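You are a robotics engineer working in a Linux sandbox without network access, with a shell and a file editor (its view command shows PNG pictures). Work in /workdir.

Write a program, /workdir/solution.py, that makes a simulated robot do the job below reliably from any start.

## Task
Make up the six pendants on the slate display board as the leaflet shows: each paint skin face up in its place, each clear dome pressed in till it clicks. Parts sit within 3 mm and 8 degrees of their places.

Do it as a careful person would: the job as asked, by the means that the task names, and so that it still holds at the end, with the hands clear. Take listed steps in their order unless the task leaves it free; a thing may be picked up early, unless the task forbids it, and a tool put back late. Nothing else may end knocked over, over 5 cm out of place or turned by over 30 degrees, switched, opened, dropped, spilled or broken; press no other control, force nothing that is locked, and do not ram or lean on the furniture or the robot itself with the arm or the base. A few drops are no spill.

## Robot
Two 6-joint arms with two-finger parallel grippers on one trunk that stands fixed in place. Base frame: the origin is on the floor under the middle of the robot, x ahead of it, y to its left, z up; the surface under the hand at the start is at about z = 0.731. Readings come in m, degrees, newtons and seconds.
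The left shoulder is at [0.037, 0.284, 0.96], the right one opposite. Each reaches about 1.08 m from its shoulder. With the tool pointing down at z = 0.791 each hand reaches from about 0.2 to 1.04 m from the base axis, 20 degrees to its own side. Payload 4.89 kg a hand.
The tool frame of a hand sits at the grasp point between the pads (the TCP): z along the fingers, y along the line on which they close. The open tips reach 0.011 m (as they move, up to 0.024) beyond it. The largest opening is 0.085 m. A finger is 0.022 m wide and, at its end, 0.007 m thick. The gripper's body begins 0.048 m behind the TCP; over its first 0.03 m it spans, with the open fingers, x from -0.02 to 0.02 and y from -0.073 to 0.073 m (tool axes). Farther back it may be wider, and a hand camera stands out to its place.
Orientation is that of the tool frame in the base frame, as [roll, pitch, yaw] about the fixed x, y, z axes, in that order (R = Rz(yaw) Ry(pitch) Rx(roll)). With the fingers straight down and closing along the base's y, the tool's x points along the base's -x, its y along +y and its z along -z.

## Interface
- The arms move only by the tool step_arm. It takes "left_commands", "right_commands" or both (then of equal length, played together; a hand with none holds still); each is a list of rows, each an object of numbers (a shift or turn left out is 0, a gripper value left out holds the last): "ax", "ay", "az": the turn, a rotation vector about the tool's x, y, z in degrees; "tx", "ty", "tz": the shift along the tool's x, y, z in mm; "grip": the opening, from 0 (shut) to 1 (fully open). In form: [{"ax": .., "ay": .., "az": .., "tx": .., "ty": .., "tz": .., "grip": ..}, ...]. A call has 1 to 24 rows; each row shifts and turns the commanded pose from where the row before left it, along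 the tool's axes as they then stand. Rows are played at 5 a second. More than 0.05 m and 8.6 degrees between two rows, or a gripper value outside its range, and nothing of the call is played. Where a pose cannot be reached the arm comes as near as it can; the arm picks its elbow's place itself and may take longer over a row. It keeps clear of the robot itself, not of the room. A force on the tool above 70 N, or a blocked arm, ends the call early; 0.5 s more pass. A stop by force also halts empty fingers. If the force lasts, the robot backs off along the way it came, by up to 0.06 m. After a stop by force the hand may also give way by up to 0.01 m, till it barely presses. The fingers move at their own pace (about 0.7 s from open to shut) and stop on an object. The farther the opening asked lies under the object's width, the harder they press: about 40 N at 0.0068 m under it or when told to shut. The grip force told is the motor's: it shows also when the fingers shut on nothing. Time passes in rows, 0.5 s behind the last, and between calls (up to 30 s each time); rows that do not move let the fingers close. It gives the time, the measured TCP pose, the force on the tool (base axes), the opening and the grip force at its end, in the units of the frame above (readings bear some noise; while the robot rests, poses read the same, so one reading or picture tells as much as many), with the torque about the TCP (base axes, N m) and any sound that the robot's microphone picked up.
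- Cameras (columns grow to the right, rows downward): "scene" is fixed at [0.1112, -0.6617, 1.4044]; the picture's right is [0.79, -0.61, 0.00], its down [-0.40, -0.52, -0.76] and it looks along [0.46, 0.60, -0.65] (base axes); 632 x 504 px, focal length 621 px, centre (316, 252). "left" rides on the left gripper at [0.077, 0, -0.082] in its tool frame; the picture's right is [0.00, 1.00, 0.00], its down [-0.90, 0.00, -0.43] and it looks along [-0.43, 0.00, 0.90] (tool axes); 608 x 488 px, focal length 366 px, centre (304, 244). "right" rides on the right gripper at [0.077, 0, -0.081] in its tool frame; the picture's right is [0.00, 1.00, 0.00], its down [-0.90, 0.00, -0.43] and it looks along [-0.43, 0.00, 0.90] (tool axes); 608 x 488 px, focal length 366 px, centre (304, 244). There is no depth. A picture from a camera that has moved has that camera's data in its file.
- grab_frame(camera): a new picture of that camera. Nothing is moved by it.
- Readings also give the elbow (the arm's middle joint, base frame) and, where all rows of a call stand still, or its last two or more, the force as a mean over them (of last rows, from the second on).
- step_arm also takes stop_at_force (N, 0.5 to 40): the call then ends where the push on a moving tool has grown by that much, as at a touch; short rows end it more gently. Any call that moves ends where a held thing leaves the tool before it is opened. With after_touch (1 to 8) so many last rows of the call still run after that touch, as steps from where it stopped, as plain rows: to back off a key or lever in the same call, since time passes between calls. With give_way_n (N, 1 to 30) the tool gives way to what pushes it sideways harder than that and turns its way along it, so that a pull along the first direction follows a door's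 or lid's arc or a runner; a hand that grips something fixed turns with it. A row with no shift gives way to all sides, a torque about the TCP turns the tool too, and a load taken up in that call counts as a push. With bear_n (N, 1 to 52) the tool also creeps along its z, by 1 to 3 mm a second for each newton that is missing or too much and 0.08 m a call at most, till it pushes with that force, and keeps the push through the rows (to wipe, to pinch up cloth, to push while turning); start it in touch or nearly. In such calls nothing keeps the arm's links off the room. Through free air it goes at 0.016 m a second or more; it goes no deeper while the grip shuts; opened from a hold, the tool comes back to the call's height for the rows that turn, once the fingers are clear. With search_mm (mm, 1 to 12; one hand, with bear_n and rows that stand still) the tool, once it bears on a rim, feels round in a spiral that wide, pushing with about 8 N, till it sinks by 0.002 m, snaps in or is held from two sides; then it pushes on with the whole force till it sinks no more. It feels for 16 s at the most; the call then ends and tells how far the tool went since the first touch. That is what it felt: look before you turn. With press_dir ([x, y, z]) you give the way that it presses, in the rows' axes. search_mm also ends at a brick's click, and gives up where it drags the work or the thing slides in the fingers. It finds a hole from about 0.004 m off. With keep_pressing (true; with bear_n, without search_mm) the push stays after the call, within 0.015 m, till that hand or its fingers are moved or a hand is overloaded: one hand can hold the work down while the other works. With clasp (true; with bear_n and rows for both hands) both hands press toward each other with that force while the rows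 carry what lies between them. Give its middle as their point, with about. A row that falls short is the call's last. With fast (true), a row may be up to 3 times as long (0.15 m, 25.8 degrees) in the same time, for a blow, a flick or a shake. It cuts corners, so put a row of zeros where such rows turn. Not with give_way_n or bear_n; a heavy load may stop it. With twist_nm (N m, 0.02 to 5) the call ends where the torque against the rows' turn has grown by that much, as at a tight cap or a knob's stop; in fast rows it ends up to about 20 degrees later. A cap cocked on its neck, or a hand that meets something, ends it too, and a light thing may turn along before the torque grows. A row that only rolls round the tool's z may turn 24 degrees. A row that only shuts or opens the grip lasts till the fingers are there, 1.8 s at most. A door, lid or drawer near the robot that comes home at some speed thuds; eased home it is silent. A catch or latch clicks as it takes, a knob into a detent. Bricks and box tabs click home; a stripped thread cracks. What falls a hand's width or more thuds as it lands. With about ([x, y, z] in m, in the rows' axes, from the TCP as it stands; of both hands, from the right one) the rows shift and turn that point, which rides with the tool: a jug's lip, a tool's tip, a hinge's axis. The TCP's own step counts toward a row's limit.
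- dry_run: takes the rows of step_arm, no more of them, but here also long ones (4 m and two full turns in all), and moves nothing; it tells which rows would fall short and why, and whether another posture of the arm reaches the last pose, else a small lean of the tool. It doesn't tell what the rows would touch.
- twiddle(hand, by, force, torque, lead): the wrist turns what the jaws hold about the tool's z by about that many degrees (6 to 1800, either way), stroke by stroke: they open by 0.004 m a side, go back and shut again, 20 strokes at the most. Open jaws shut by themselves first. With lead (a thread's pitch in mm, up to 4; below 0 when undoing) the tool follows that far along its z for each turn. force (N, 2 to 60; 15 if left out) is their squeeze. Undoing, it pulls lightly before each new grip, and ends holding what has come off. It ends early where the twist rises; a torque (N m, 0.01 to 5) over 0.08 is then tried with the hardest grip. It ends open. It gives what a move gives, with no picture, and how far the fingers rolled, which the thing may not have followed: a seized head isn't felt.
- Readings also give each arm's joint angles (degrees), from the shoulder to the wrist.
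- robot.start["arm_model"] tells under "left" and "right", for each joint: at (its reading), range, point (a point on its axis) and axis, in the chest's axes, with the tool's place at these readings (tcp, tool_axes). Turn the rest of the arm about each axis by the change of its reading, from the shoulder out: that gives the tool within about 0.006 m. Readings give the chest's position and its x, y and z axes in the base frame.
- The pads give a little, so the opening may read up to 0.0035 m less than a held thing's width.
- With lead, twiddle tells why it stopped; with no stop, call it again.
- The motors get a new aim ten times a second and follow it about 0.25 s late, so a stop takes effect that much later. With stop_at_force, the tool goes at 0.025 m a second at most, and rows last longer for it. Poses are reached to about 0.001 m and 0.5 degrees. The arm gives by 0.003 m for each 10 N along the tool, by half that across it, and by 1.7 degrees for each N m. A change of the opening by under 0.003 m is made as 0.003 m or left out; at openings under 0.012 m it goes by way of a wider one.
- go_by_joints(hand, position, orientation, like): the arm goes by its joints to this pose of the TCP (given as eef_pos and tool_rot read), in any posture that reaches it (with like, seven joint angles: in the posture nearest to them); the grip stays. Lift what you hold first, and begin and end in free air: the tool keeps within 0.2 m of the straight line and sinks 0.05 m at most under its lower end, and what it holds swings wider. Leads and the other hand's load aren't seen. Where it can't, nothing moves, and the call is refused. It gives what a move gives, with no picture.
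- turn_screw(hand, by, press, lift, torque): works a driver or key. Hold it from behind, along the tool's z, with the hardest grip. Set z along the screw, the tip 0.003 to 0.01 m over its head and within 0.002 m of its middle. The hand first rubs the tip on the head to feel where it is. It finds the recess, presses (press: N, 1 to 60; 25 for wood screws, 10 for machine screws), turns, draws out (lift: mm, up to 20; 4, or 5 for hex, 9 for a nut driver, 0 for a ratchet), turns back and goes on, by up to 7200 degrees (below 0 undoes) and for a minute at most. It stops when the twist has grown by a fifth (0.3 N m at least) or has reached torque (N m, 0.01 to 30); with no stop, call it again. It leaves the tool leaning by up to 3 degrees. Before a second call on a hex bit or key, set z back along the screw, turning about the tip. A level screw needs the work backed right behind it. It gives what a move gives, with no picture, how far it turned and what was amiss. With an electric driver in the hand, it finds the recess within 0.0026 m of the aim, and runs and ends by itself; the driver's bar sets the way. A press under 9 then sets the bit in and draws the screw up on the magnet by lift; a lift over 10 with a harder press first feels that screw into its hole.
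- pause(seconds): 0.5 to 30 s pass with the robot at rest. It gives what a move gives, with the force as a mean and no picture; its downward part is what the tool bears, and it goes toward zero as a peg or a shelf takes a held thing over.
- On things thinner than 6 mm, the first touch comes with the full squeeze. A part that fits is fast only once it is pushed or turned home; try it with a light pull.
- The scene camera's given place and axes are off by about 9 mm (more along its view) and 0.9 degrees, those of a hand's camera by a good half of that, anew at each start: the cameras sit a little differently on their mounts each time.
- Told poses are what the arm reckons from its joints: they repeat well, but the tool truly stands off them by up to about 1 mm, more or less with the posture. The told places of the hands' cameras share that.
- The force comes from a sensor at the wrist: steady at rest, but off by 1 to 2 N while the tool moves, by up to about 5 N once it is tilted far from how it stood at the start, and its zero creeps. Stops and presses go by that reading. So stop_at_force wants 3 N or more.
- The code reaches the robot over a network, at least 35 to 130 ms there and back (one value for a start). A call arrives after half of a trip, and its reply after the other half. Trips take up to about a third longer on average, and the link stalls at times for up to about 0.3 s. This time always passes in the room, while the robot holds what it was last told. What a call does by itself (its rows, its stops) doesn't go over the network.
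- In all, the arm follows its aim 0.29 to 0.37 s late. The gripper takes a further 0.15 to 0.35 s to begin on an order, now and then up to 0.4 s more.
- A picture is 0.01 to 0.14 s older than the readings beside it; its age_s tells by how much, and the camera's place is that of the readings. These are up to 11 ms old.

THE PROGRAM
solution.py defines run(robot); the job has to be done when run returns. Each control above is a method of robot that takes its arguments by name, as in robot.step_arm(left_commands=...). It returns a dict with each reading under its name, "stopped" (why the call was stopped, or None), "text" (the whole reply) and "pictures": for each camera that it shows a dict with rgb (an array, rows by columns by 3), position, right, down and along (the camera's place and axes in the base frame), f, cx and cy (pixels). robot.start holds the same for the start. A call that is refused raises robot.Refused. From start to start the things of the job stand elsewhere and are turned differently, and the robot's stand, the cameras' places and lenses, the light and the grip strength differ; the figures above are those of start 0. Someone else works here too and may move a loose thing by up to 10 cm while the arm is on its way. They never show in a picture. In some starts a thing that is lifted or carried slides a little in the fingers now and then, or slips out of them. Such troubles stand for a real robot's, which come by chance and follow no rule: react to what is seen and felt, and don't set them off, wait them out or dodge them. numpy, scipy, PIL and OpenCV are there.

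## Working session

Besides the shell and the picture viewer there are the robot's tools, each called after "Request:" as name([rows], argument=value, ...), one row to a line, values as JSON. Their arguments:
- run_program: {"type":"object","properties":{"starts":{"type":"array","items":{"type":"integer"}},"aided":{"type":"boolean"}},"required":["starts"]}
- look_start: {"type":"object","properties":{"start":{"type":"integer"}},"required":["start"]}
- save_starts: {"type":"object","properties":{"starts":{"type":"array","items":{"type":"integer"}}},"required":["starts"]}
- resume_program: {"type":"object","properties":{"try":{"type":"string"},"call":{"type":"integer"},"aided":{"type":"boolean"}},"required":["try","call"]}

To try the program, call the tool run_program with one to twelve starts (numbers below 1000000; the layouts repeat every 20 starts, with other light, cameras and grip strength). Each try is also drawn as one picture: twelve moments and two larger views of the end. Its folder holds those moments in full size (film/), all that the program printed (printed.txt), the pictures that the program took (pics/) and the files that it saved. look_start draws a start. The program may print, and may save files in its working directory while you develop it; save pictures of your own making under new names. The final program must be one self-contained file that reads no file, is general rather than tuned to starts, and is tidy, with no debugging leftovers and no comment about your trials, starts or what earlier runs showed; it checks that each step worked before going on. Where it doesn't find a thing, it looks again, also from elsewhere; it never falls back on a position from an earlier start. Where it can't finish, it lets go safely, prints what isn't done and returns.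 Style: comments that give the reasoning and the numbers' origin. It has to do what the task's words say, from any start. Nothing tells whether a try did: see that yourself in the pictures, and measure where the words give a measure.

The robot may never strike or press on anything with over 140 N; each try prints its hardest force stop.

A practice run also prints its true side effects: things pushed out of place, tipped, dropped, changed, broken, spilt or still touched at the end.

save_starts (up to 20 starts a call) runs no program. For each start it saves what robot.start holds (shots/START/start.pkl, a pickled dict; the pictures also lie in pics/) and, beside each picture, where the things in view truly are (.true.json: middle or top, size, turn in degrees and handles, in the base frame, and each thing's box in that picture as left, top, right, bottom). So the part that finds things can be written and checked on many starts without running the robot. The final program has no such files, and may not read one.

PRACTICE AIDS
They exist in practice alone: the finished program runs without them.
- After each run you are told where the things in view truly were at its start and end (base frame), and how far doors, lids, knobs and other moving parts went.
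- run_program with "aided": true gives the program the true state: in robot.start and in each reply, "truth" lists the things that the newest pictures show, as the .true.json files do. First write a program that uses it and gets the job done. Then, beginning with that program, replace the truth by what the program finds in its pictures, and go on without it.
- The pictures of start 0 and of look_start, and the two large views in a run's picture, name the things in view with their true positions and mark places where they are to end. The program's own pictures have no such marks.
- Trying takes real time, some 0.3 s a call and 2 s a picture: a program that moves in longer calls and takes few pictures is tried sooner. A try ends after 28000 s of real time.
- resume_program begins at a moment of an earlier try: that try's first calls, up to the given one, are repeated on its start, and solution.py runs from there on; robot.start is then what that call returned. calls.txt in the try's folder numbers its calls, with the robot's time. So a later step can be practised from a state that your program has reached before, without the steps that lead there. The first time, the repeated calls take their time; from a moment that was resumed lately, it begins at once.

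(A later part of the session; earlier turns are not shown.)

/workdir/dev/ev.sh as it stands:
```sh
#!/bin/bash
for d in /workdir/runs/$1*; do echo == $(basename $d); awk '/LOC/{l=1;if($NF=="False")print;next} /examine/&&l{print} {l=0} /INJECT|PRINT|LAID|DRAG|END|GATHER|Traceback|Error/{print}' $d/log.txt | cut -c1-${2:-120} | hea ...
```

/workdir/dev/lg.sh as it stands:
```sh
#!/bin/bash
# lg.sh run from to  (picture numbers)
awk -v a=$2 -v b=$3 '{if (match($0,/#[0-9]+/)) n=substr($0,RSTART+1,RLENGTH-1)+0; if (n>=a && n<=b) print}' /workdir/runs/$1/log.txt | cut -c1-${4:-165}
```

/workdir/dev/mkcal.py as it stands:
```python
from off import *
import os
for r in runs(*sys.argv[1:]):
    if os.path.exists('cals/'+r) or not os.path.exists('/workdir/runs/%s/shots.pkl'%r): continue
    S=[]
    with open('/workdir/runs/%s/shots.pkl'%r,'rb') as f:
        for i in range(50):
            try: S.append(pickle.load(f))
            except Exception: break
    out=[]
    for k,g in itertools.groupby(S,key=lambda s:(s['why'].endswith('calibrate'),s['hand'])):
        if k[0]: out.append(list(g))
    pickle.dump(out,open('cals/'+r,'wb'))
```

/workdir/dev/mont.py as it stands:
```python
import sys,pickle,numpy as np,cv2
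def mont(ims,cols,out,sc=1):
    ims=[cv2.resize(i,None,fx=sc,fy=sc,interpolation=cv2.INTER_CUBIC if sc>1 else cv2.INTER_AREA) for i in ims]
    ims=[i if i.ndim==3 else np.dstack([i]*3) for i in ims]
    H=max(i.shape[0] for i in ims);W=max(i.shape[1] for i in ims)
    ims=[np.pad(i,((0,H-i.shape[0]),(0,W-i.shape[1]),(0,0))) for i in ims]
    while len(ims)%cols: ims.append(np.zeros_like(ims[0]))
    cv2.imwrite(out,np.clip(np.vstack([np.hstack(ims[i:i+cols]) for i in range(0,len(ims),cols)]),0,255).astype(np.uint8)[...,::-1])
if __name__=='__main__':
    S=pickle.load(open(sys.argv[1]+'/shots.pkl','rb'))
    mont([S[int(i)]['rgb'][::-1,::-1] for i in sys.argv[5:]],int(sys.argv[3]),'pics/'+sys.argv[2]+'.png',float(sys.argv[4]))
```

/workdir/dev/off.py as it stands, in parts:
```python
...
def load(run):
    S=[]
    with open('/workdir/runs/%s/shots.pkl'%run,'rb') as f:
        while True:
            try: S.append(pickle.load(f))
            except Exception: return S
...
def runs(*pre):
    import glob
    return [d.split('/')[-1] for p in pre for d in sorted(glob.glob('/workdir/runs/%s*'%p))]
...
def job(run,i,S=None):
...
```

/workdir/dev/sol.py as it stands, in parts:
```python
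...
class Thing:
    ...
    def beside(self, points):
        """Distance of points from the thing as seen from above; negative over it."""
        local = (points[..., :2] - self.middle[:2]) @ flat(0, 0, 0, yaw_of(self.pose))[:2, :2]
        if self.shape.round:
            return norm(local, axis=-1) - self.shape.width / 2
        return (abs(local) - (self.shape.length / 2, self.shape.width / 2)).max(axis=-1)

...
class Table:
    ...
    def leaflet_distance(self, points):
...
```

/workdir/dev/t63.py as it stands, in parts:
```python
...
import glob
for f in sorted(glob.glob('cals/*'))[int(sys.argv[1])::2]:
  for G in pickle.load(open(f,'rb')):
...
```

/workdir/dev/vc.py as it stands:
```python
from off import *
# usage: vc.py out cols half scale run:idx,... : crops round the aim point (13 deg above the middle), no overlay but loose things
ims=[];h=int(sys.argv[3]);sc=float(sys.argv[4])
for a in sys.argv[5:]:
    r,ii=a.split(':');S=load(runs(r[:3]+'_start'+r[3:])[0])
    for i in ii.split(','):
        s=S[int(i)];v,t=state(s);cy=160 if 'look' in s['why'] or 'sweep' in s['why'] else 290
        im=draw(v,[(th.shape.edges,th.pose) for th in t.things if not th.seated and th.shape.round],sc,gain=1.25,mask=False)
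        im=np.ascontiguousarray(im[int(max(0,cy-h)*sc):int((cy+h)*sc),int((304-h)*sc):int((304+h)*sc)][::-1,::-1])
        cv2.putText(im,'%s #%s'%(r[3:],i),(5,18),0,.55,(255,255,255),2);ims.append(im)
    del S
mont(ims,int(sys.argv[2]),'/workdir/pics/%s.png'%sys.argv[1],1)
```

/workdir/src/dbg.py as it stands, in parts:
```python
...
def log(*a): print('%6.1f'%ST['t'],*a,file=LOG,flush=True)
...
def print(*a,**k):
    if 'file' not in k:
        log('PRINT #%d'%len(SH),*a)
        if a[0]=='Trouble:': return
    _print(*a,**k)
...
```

View /workdir/pics/a.png

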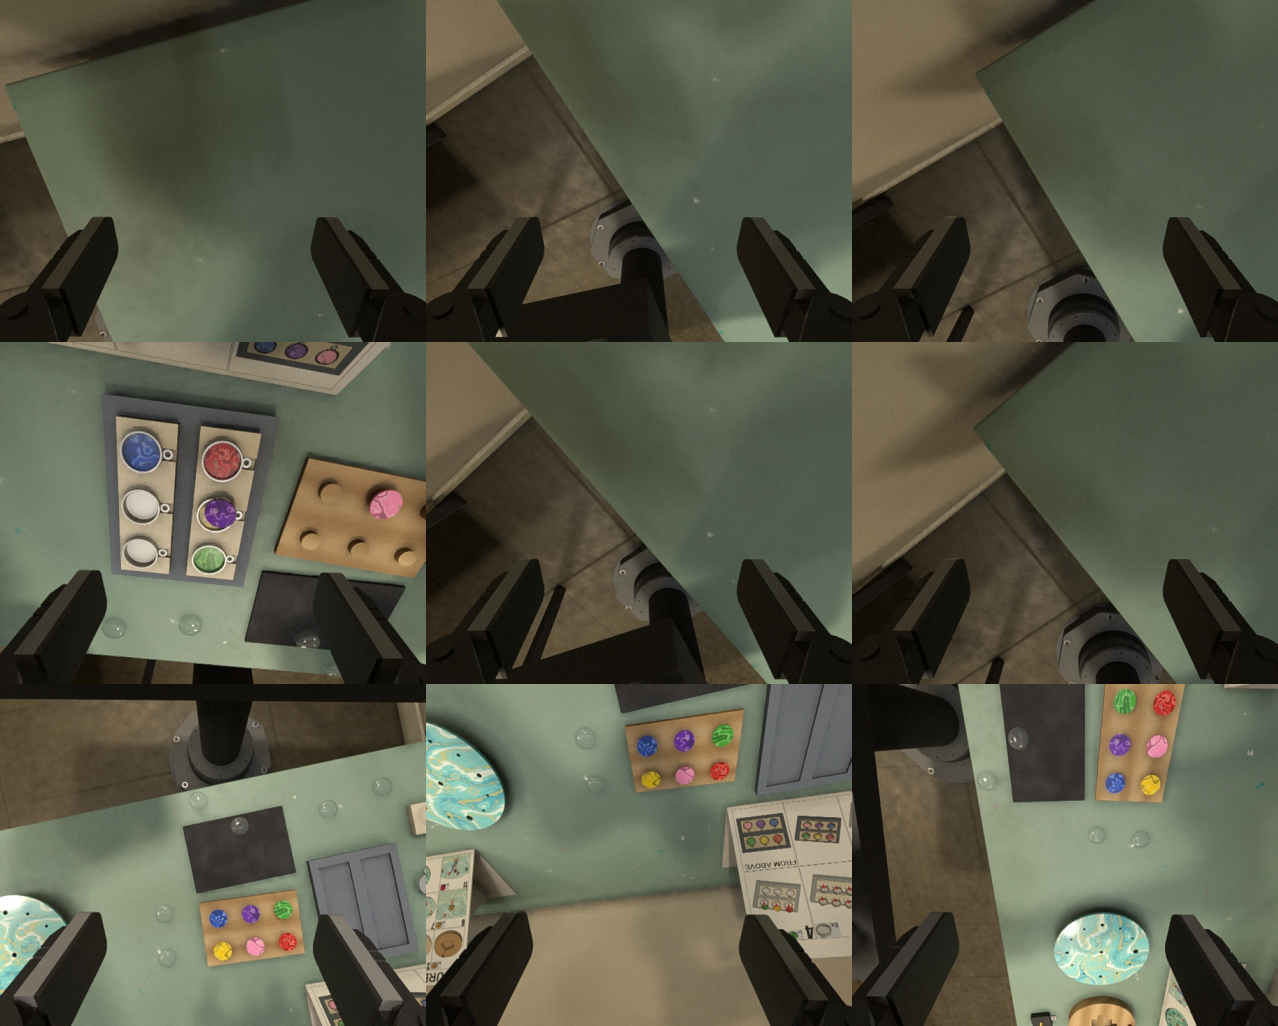

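View /workdir/runs/028_start224/film.png

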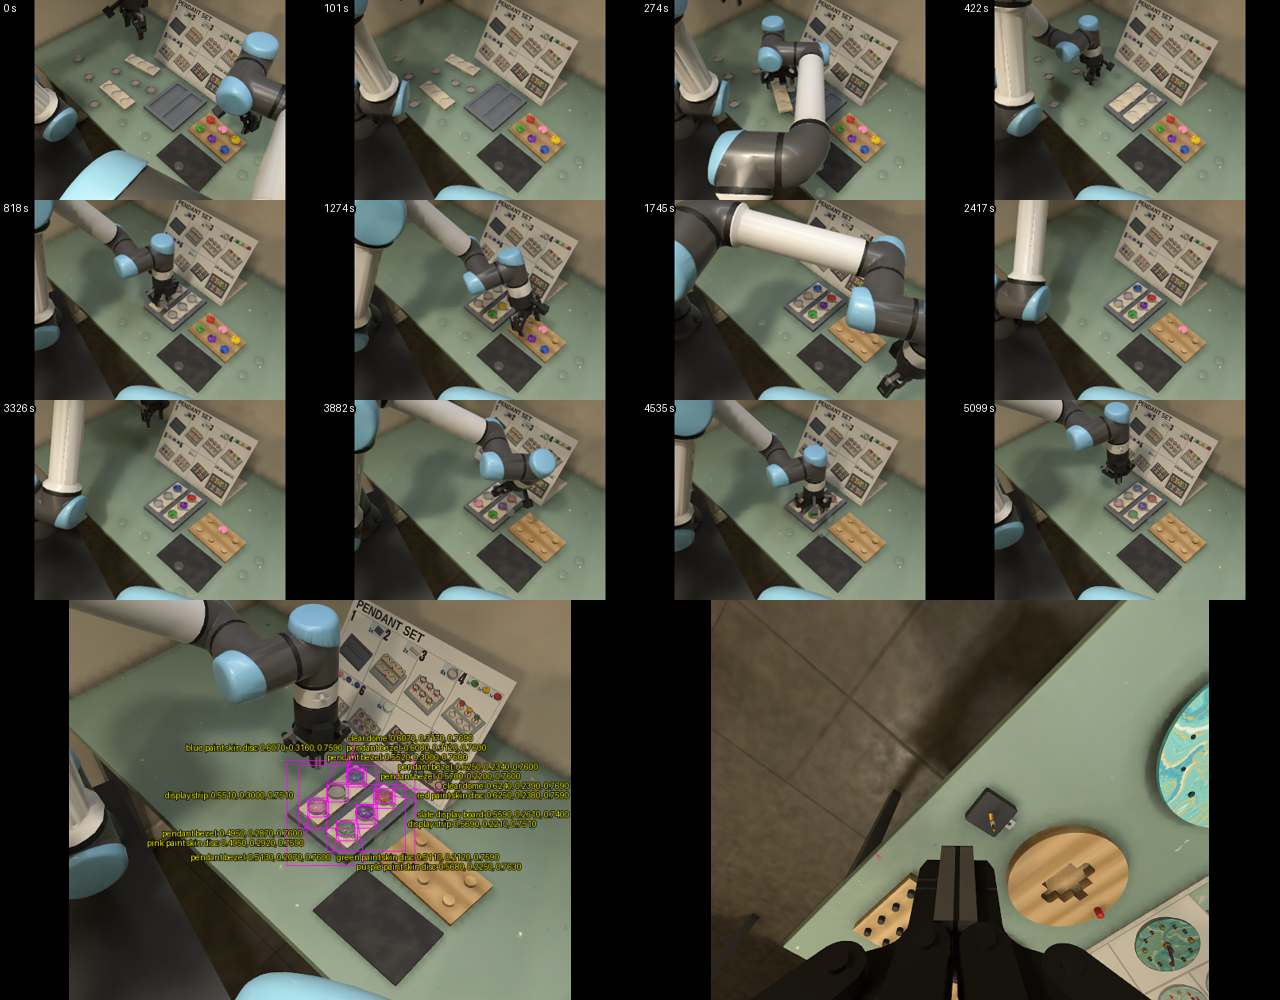

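```bash
cd /workdir/dev; cat > t71.py <<'EOF'
from off import *
ims=[]
for r in runs('025','028'):
    S=[]
    with open('/workdir/runs/%s/shots.pkl'%r,'rb') as f:
        for i in range(45): S.append(pickle.load(f))
    i=[k for k,s in enumerate(S) if 'examine' in s['why']][0]
    j=job(r,i,S);t=j.table
    im=np.zeros(t.seen.shape+(3,),np.uint8);im[t.seen]=90;im[t.green]=(60,170,60)
    im[t.leaflet_distance(np.dstack([t.cells,np.full(t.seen.shape,t.z+1)]))<0,0]=230
    for th in t.things: im[th.beside(t.cells)<0]=(60,60,255) if not th.shape.round else (255,255,0)
    im=np.ascontiguousarray(im[20:270,30:-30][::-1,::-1]);cv2.putText(im,r[-3:],(5,20),0,.7,(255,255,255),2);ims.append(im)
mont(ims,4,'/workdir/pics/a.png',.75)
EOF
python t71.py
```

```text
(no output)
```

View /workdir/pics/a.png

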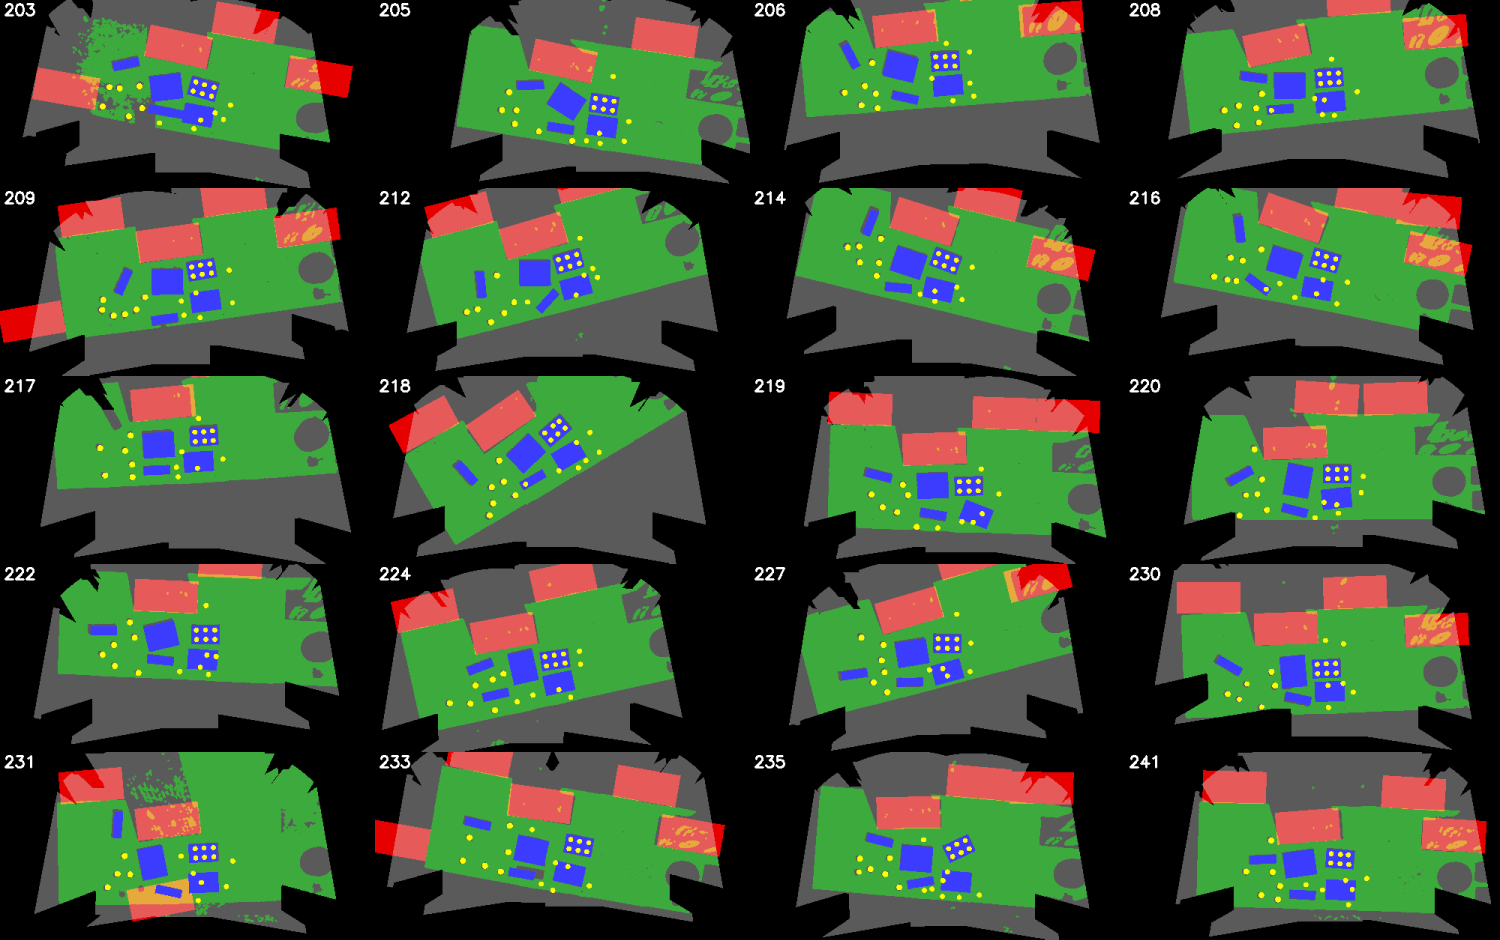

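```bash
cd /workdir/dev; mkdir -p survs; cat > mksurv.py <<'EOF'
from off import *
import os
done=set()
for r in runs('0')[::-1]:
    n=r.split('start')[1]
    if n in done or not os.path.exists('/workdir/runs/%s/shots.pkl'%r): continue
    S=[]
    with open('/workdir/runs/%s/shots.pkl'%r,'rb') as f:
        for i in range(60):
            try: S.append(pickle.load(f))
            except Exception: break
    if not S or not isinstance(S[0],dict) or 'why' not in S[0]: continue
    ii=[k for k,s in enumerate(S) if 'examine' in s['why']]
    V=[s for s in S if s['why'].endswith('survey') or 'survey/sweep' in s['why']]
    if not ii or len(V)<8: continue
    done.add(n);last=dict(S[ii[0]])
    for s in V: s['cal']=[x['cal'] for x in S if x['hand']==s['hand']][-1]
    pickle.dump((V,last),open('survs/'+n,'wb'))
print(sorted(done))
EOF
python mksurv.py; cat > t72.py <<'EOF'
from off import *
import glob
ims=[]
for f in sorted(glob.glob('survs/*'))[-60:]:
    V,last=pickle.load(open(f,'rb'));im=np.zeros((150,150,3),np.uint8)
    for c,h in ((0,'left'),(1,'right')):
        L=np.vstack([np.log(cv2.blur(s['rgb'].astype('f'),(5,5))[:330:3,::3]+2).reshape(-1,3) for s in V if s['hand']==h]);L=L[L.mean(1)>3.2]
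        H=np.histogram2d(L[:,1]-L[:,2],L[:,1]-L[:,0],150,[(-.2,.8),(-.5,.5)])[0];im[...,c]=np.clip(np.sqrt(H)*14,0,255)
    im[:,75,2]=200;im[30,:,2]=200;cv2.putText(im,f[6:],(3,14),0,.5,(255,255,255),1);ims.append(im)
mont(ims,10,'/workdir/pics/a.png',1)
EOF
python t72.py
```

```text
['0', '100', '101', '103', '104', '105', '106', '107', '108', '109', '114', '116', '117', '118', '119', '200', '201', '202', '203', '204', '205', '206', '207', '208', '209', '210', '211', '212', '213', '214', '215', '216', '217', '218', '219', '220', '221', '222', '224', '227', '230', '231', '233', '235', '241', '41']
```

View /workdir/pics/a.png

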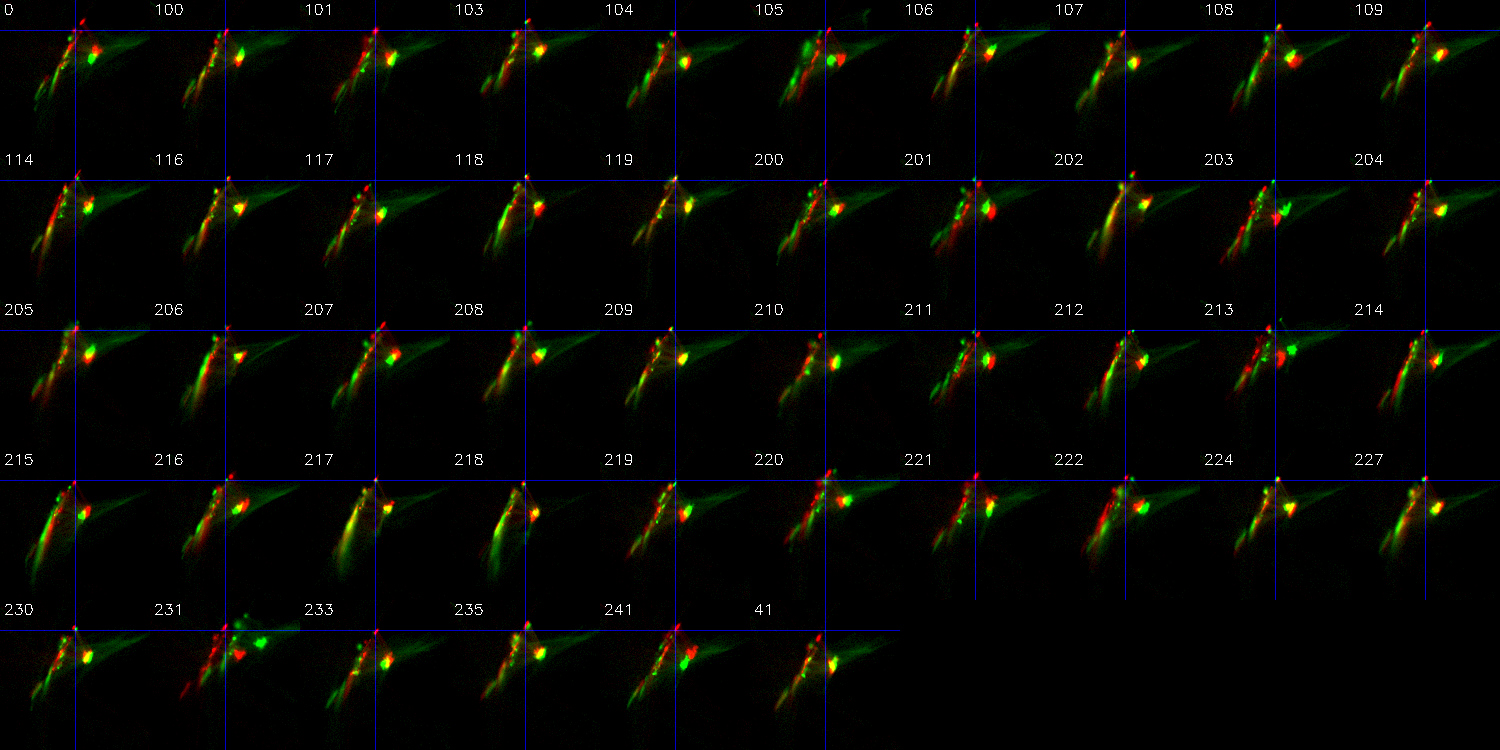

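```bash
cd /workdir/dev; grep -h -B1 "rows must be" ../runs/028*/log.txt | cut -c1-100 | head -4; ./ev.sh 028_start222 130 200 | awk '$1>1100 && $1<2000'; grep -B6 "strip is not felt" ../runs/028*/log.txt | cut -c1-200; ./ev.sh 028_start224 130 200 | awk '$1>3500' | head -50
```

```text
 869.0 INJECT bezel
 869.0 PRINT #112 Trouble: the rows must be a list of 1 to 24 entries
--
1338.1 INJECT dome
1119.5 PRINT #160 Trouble: the fingers met something on the way down
1159.5 PRINT #164 Trouble: the fingers met something on the way down
1201.3 PRINT #168 Trouble: the fingers met something on the way down
1237.3 INJECT skin
1241.1 PRINT #170 Trouble: the part has slipped out
1251.7 LOC3 skin 170 171 793 144 58 yellow 80 False
1283.6 PRINT #174 Trouble: the part is no longer where it was seen
1320.2 PRINT #178 Trouble: the fingers met something on the way down
1377.3 PRINT #184 Trouble: the fingers met something on the way down
1415.9 PRINT #188 Trouble: the fingers met something on the way down
1422.5 PRINT #188 Trouble: the arm fell short of its goal
1455.4 PRINT #192 Trouble: the fingers met something on the way down
1494.2 PRINT #196 Trouble: the fingers met something on the way down
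1550.8 PRINT #202 Trouble: the fingers met something on the way down
1557.1 PRINT #202 Trouble: the arm fell short of its goal
1590.3 PRINT #206 Trouble: the fingers met something on the way down
1617.4 INJECT skin
1621.8 PRINT #210 Trouble: the part has slipped out
1661.8 gather GATHERED
1679.3 examine #216 (804.5 54.2 747.5 y-99.3 t15.4) level False TRUE d(-15.5 0.2) foot743 y99 t180 TRUE d(0.5 0.2) foot742 y-99 t1
1701.1 PRINT #218 Trouble: the fingers did not close on the part
1710.3 examine #220 (800.6 52.8 746.6 y-103.3 t11.7) level False TRUE d(-19.4 -1.2) foot743 y99 t180 TRUE d(0.6 -0.2) foot742 y-10
1726.8 PRINT #222 Trouble: the fingers did not close on the part
1736.3 examine #224 (798.2 52.7 746.1 y-114.3 t9.1) level False TRUE d(0.2 -0.3) foot742 y-113 t10
1766.7 lay_down LAID (652.9 86.5 742.3 y-120.0 t0.0)
1826.7 INJECT skin
1832.6 PRINT #239 Trouble: the part has slipped out
1842.0 examine #241 (743.3 180.8 775.3 y-71.5 t16.2) level False TRUE d(0.3 -0.2) foot768 y-69 t19
1898.6 lay_down LAID (652.9 86.5 742.3 y-60.0 t0.0)
1956.0 INJECT skin
1959.2 PRINT #257 Trouble: the part has slipped out
../runs/028_start235/log.txt-  92.7 lower touch False tips -2.9
../runs/028_start235/log.txt:  94.6 PRINT #15 Trouble: the strip is not felt where it is seen
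== 028_start224
3565.6 INJECT dome
3570.3 PRINT #481 Trouble: the part has slipped out
3595.1 examine #483 (533.0 250.8 766.2 y179.9 t149.7) level False 
3639.7 drag DRAGGED (554.2 272.0 766.2 y179.9 t149.7)
3648.8 examine #486 (534.5 246.9 757.3 y-179.9 t28.7) level False 
3695.9 lay_down LAID (388.8 228.6 731.1 y180.0 t0.0)
3774.7 gather GATHERED
3783.4 PRINT #495 Trouble: the part does not sit in its seat
3809.5 LOC3 dome 495 496 567 227 13 None 22 False
3819.0 PRINT #499 Trouble: the part is no longer where it was seen
3849.3 INJECT dome
3854.2 PRINT #503 Trouble: the part has slipped out
3881.8 examine #505 (576.7 180.2 766.1 y0.0 t150.0) level False 
3946.2 lay_down LAID (504.7 431.3 745.3 y44.7 t55.0)
3956.1 examine #509 (499.7 440.3 731.1 y-0.0 t0.0) level True 
4028.2 PRINT #513 Trouble: something lies on the seat
4044.7 lay_down LAID (395.2 199.7 731.3 y13.2 t0.5)
4097.2 PRINT #520 Trouble: something lies on the seat
4113.2 lay_down LAID (395.2 199.7 731.2 y12.6 t0.1)
4183.9 PRINT #527 Trouble: something lies on the seat
4200.3 lay_down LAID (395.2 199.7 731.2 y12.9 t0.1)
4234.4 INJECT dome
4238.7 PRINT #533 Trouble: the part has slipped out
4259.1 examine #535 (588.0 5.9 758.7 y-180.0 t148.3) level False 
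4324.1 lay_down LAID (805.4 50.1 744.9 y119.0 t53.3)
4334.5 examine #539 (794.6 48.5 731.1 y-180.0 t0.0) level True 
4400.6 PRINT #543 Trouble: the arm fell short of its goal
4401.8 PRINT #543 Trouble: the arm fell short of its goal
4406.2 PRINT #543 Trouble: the arm fell short of its goal
4407.3 PRINT #543 Trouble: the arm fell short of its goal
4413.0 examine #544 (569.6 226.1 778.2 y135.1 t22.5) level False 
4424.1 PRINT #545 Trouble: the arm fell short of its goal
4425.3 PRINT #545 Trouble: the arm fell short of its goal
4429.8 PRINT #545 Trouble: the arm fell short of its goal
4430.9 PRINT #545 Trouble: the arm fell short of its goal
4440.2 LOC3 dome 545 546 572 228 135 None 22 False
4453.5 PRINT #549 Trouble: the part is no longer where it was seen
4462.2 PRINT #549 Trouble: the arm fell short of its goal
4463.4 PRINT #549 Trouble: the arm fell short of its goal
4467.8 PRINT #549 Trouble: the arm fell short of its goal
4470.7 PRINT #549 Trouble: the arm fell short of its goal
4512.8 INJECT dome
4518.0 PRINT #553 Trouble: the part has slipped out
4553.4 gather GATHERED
4580.8 LOC3 dome 553 554 521 212 12 None 80 False
4612.8 PRINT #557 Trouble: the part is no longer where it was seen
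4652.2 gather GATHERED
4675.9 examine #558 (498.0 126.5 750.1 y180.0 t179.3) level False 
4694.0 PRINT #559 Trouble: the fingers met something on the way down
```

```bash
cd /workdir/dev; ./lg.sh 028_start222 153 189 150 | grep -v -E "picked|find|PRINT"; python vc.py a 4 150 1.1 028222:155,159,163,167,170,171,177,187; python - <<'EOF'
from off import *
S=load('028_start235')
for i in range(8,23): print(i,S[i]['why'],S[i]['cal'])
EOF
grep calibrate ../runs/028_start235/log.txt; python mkcal.py 028; sed -i "s#glob.glob('cals/\*')#glob.glob('cals/'+sys.argv[2]+'*')#" t63.py; python t63.py 0 028 > o0.txt & python t63.py 1 028 > o1.txt; wait; sort o0.txt o1.txt | sed 's/0\././g; s/_start//'
```

```text
1094.3 examine #157 (829.7 41.0 746.3 y-162.0 t180.0) level True 
1108.8 examine #159 (829.9 40.9 746.3 y-56.0 t180.0) level True 
1108.8 pick right cost 117.7 open 48 tool (829.9 25.1 761.4 y-90.0 t115.0) -> (694.6 392.0 765.5 y60.0 t130.0)
1119.5 lower touch True tips 14.6
1133.7 examine #161 (830.0 41.0 746.3 y174.0 t180.0) level True 
1148.6 examine #163 (829.4 41.1 746.3 y-125.0 t180.0) level True 
1148.6 pick right cost 125.2 open 48 tool (829.4 25.3 761.4 y-90.0 t115.0) -> (694.6 392.0 765.5 y60.0 t130.0)
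1159.5 lower touch True tips 14.1
1173.7 examine #165 (830.1 40.9 746.3 y69.0 t180.0) level True 
1188.4 examine #167 (829.5 40.9 746.3 y79.0 t180.0) level True 
1188.4 pick right cost 130.1 open 48 tool (829.5 25.1 761.4 y-90.0 t115.0) -> (694.6 392.0 765.6 y60.0 t130.0)
1201.3 lower touch True tips 14.8
1216.2 examine #169 (829.9 40.8 746.3 y58.0 t180.0) level True 
1216.2 pick left cost 181.6 open 48 tool (829.9 40.8 765.6 y-60.0 t180.0) -> (700.1 401.4 765.6 y-60.0 t180.0)
1233.6 lower touch False tips 2.5
1237.3 INJECT skin
1239.2 read None injected F[-0.6, -0.6, -0.1]
1251.7 LOC3 skin 170 171 793 144 58 yellow 80 False
1291.8 examine #175 (820.3 54.5 746.3 y-163.0 t180.0) level True TRUE d(0.3 0.5) foot743 y99 t180
1309.5 examine #177 (819.9 54.2 746.3 y146.0 t180.0) level True TRUE d(-0.1 0.2) foot743 y99 t180
1309.5 pick right cost 109.2 open 48 tool (824.0 38.9 761.4 y-75.0 t115.0) -> (614.0 364.2 765.6 y90.0 t130.0)
1320.2 lower touch True tips 14.0
1334.3 examine #179 (820.0 54.1 746.3 y-178.0 t180.0) level True TRUE d(-0.0 0.1) foot743 y99 t180
1348.4 examine #181 (819.6 54.1 742.3 y-6.0 t0.0) level True TRUE d(-0.4 0.1) foot743 y99 t180
1360.9 examine #183 (819.9 54.4 746.3 y24.0 t180.0) level True TRUE d(-0.1 0.4) foot743 y99 t180
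1366.8 pick right cost 119.3 open 48 tool (824.0 39.1 761.4 y-75.0 t115.0) -> (614.0 364.2 765.6 y90.0 t130.0)
1377.3 lower touch True tips 14.1
1391.5 examine #185 (820.0 54.1 746.3 y68.0 t180.0) level True TRUE d(-0.0 0.1) foot743 y99 t180
1405.7 examine #187 (819.6 54.1 746.3 y-108.0 t180.0) level True TRUE d(-0.4 0.1) foot743 y99 t180
1405.7 pick right cost 111.1 open 48 tool (823.7 38.8 761.4 y-75.0 t115.0) -> (614.0 364.2 765.5 y90.0 t130.0)
1415.9 lower touch True tips 14.6
1422.5 SHORT right (420.5 -672.6 1072.3 y-35.0 t180.0) got (416.5 -670.6 1070.1 y-35.3 t179.7) [ 4.43 -0.69  2.17 -0.1  -0.3   0.3 ] [0.0, 1.4, -0.7] 
1431.2 examine #189 (820.0 53.9 746.3 y37.0 t180.0) level True TRUE d(-0.0 -0.1) foot743 y99 t180
8 use/calibrate [0. 0. 0. 0. 0. 0.]
9 use/calibrate [0. 0. 0. 0. 0. 0.]
10 use/calibrate [0. 0. 0. 0. 0. 0.]
11 use/calibrate [0. 0. 0. 0. 0. 0.]
12 use/calibrate [0. 0. 0. 0. 0. 0.]
13 use/calibrate [0. 0. 0. 0. 0. 0.]
14 use/calibrate [0. 0. 0. 0. 0. 0.]
15 use/look [0. 0. 0. 0. 0. 0.]
16 use/calibrate [0. 0. 0. 0. 0. 0.]
17 use/calibrate [0. 0. 0. 0. 0. 0.]
18 use/calibrate [0. 0. 0. 0. 0. 0.]
19 use/calibrate [0. 0. 0. 0. 0. 0.]
20 use/calibrate [0. 0. 0. 0. 0. 0.]
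21 use/calibrate [0. 0. 0. 0. 0. 0.]
22 use/calibrate [0. 0. 0. 0. 0. 0.]
 143.6 calibrate right [ -2.28   1.49 -11.16   0.36   0.15  -0.1 ] on board (534.5 136.7 741.1 y85.1 t0.2) TRUE d(0.5 -0.3) foot742 y-95 t0
 185.3 calibrate left [ 3.68  2.26 15.25  0.09 -0.05 -0.34] on strip (657.8 380.5 741.8 y-104.2 t0.1) TRUE d(0.8 0.5) foot742 y-104 t0
028222 l board .89 [.89 .91 .94 .89 .91 .91 .91] [.26 .28 .3  .32 .21 .24 .27] .27 8s
028222 r skin rest .81 [.84 .82 .75 .88 .93 .9  .81] [.62 .35 .77 .83 .87 .87 .51] .71 5s
028224 l board .88 [.9  .94 .96 .88 .9  .91 .9 ] [.25 .4  .17 .33 .46 .22 .25] .31 8s
028224 r skin rest .67 [.85 .85 .75 .67 .91 .9  .83] [.59 .46 .89 .65 .74 .96 .48] .71 5s
028227 l board .82 [.82 .91 .93 .88 .87 .88 .88] [.38 .36 .63 .5  .32 .24 .48] .43 8s
028227 r strip .92 [.95 .92 .92 .93 .92 .94 .92] [.2  .39 .3  .28 .4  .36 .31] .33 5s
028230 l strip .92 [.96 .92 .92 .94 .92 .93 .93] [.25 .29 .35 .27 .42 .34 .31] .33 5s
028230 r board .88 [.88 .94 .94 .91 .91 .92 .94] [.25 .27 .3  .3  .17 .24 .27] .26 7s
028231 l board .89 [.89 .94 .97 .89 .91 .94 .95] [.22 .28 .22 .34 .28 .18 .2 ] .26 8s
028231 r board .82 [.82 .91 .92 .89 .84 .86 .92] [.26 .22 .18 .24 .25 .27 .23] .24 9s
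028233 l board .91 [.91 .96 .96 .93 .94 .94 .93] [.18 .18 .54 .57 .18 .16 .21] .34 8s
028233 r strip .94 [.97 .95 .94 .95 .95 .95 .95] [.2  .28 .36 .21 .35 .32 .31] .30 6s
028235 l strip .96 [.97 .97 .97 .97 .97 .96 .97] [.13 .32 .15 .19 .13 .29 .34] .25 5s
028235 r board .84 [.84 .95 .89 .89 .88 .88 .94] [.26 .45 .38 .23 .22 .27 .36] .33 8s
028235 r strip .94 [.95 .95 .95 .95 .95 .95 .94] [.2  .44 .23 .27 .24 .29 .5 ] .33 5s
028241 l board .89 [.91 .95 .96 .89 .92 .94 .89] [.24 .25 .26 .2  .2  .26 .31] .25 8s
028241 r board .89 [.89 .94 .91 .92 .91 .89 .95] [.35 .39 .37 .25 .23 .35 .39] .34 8s
```

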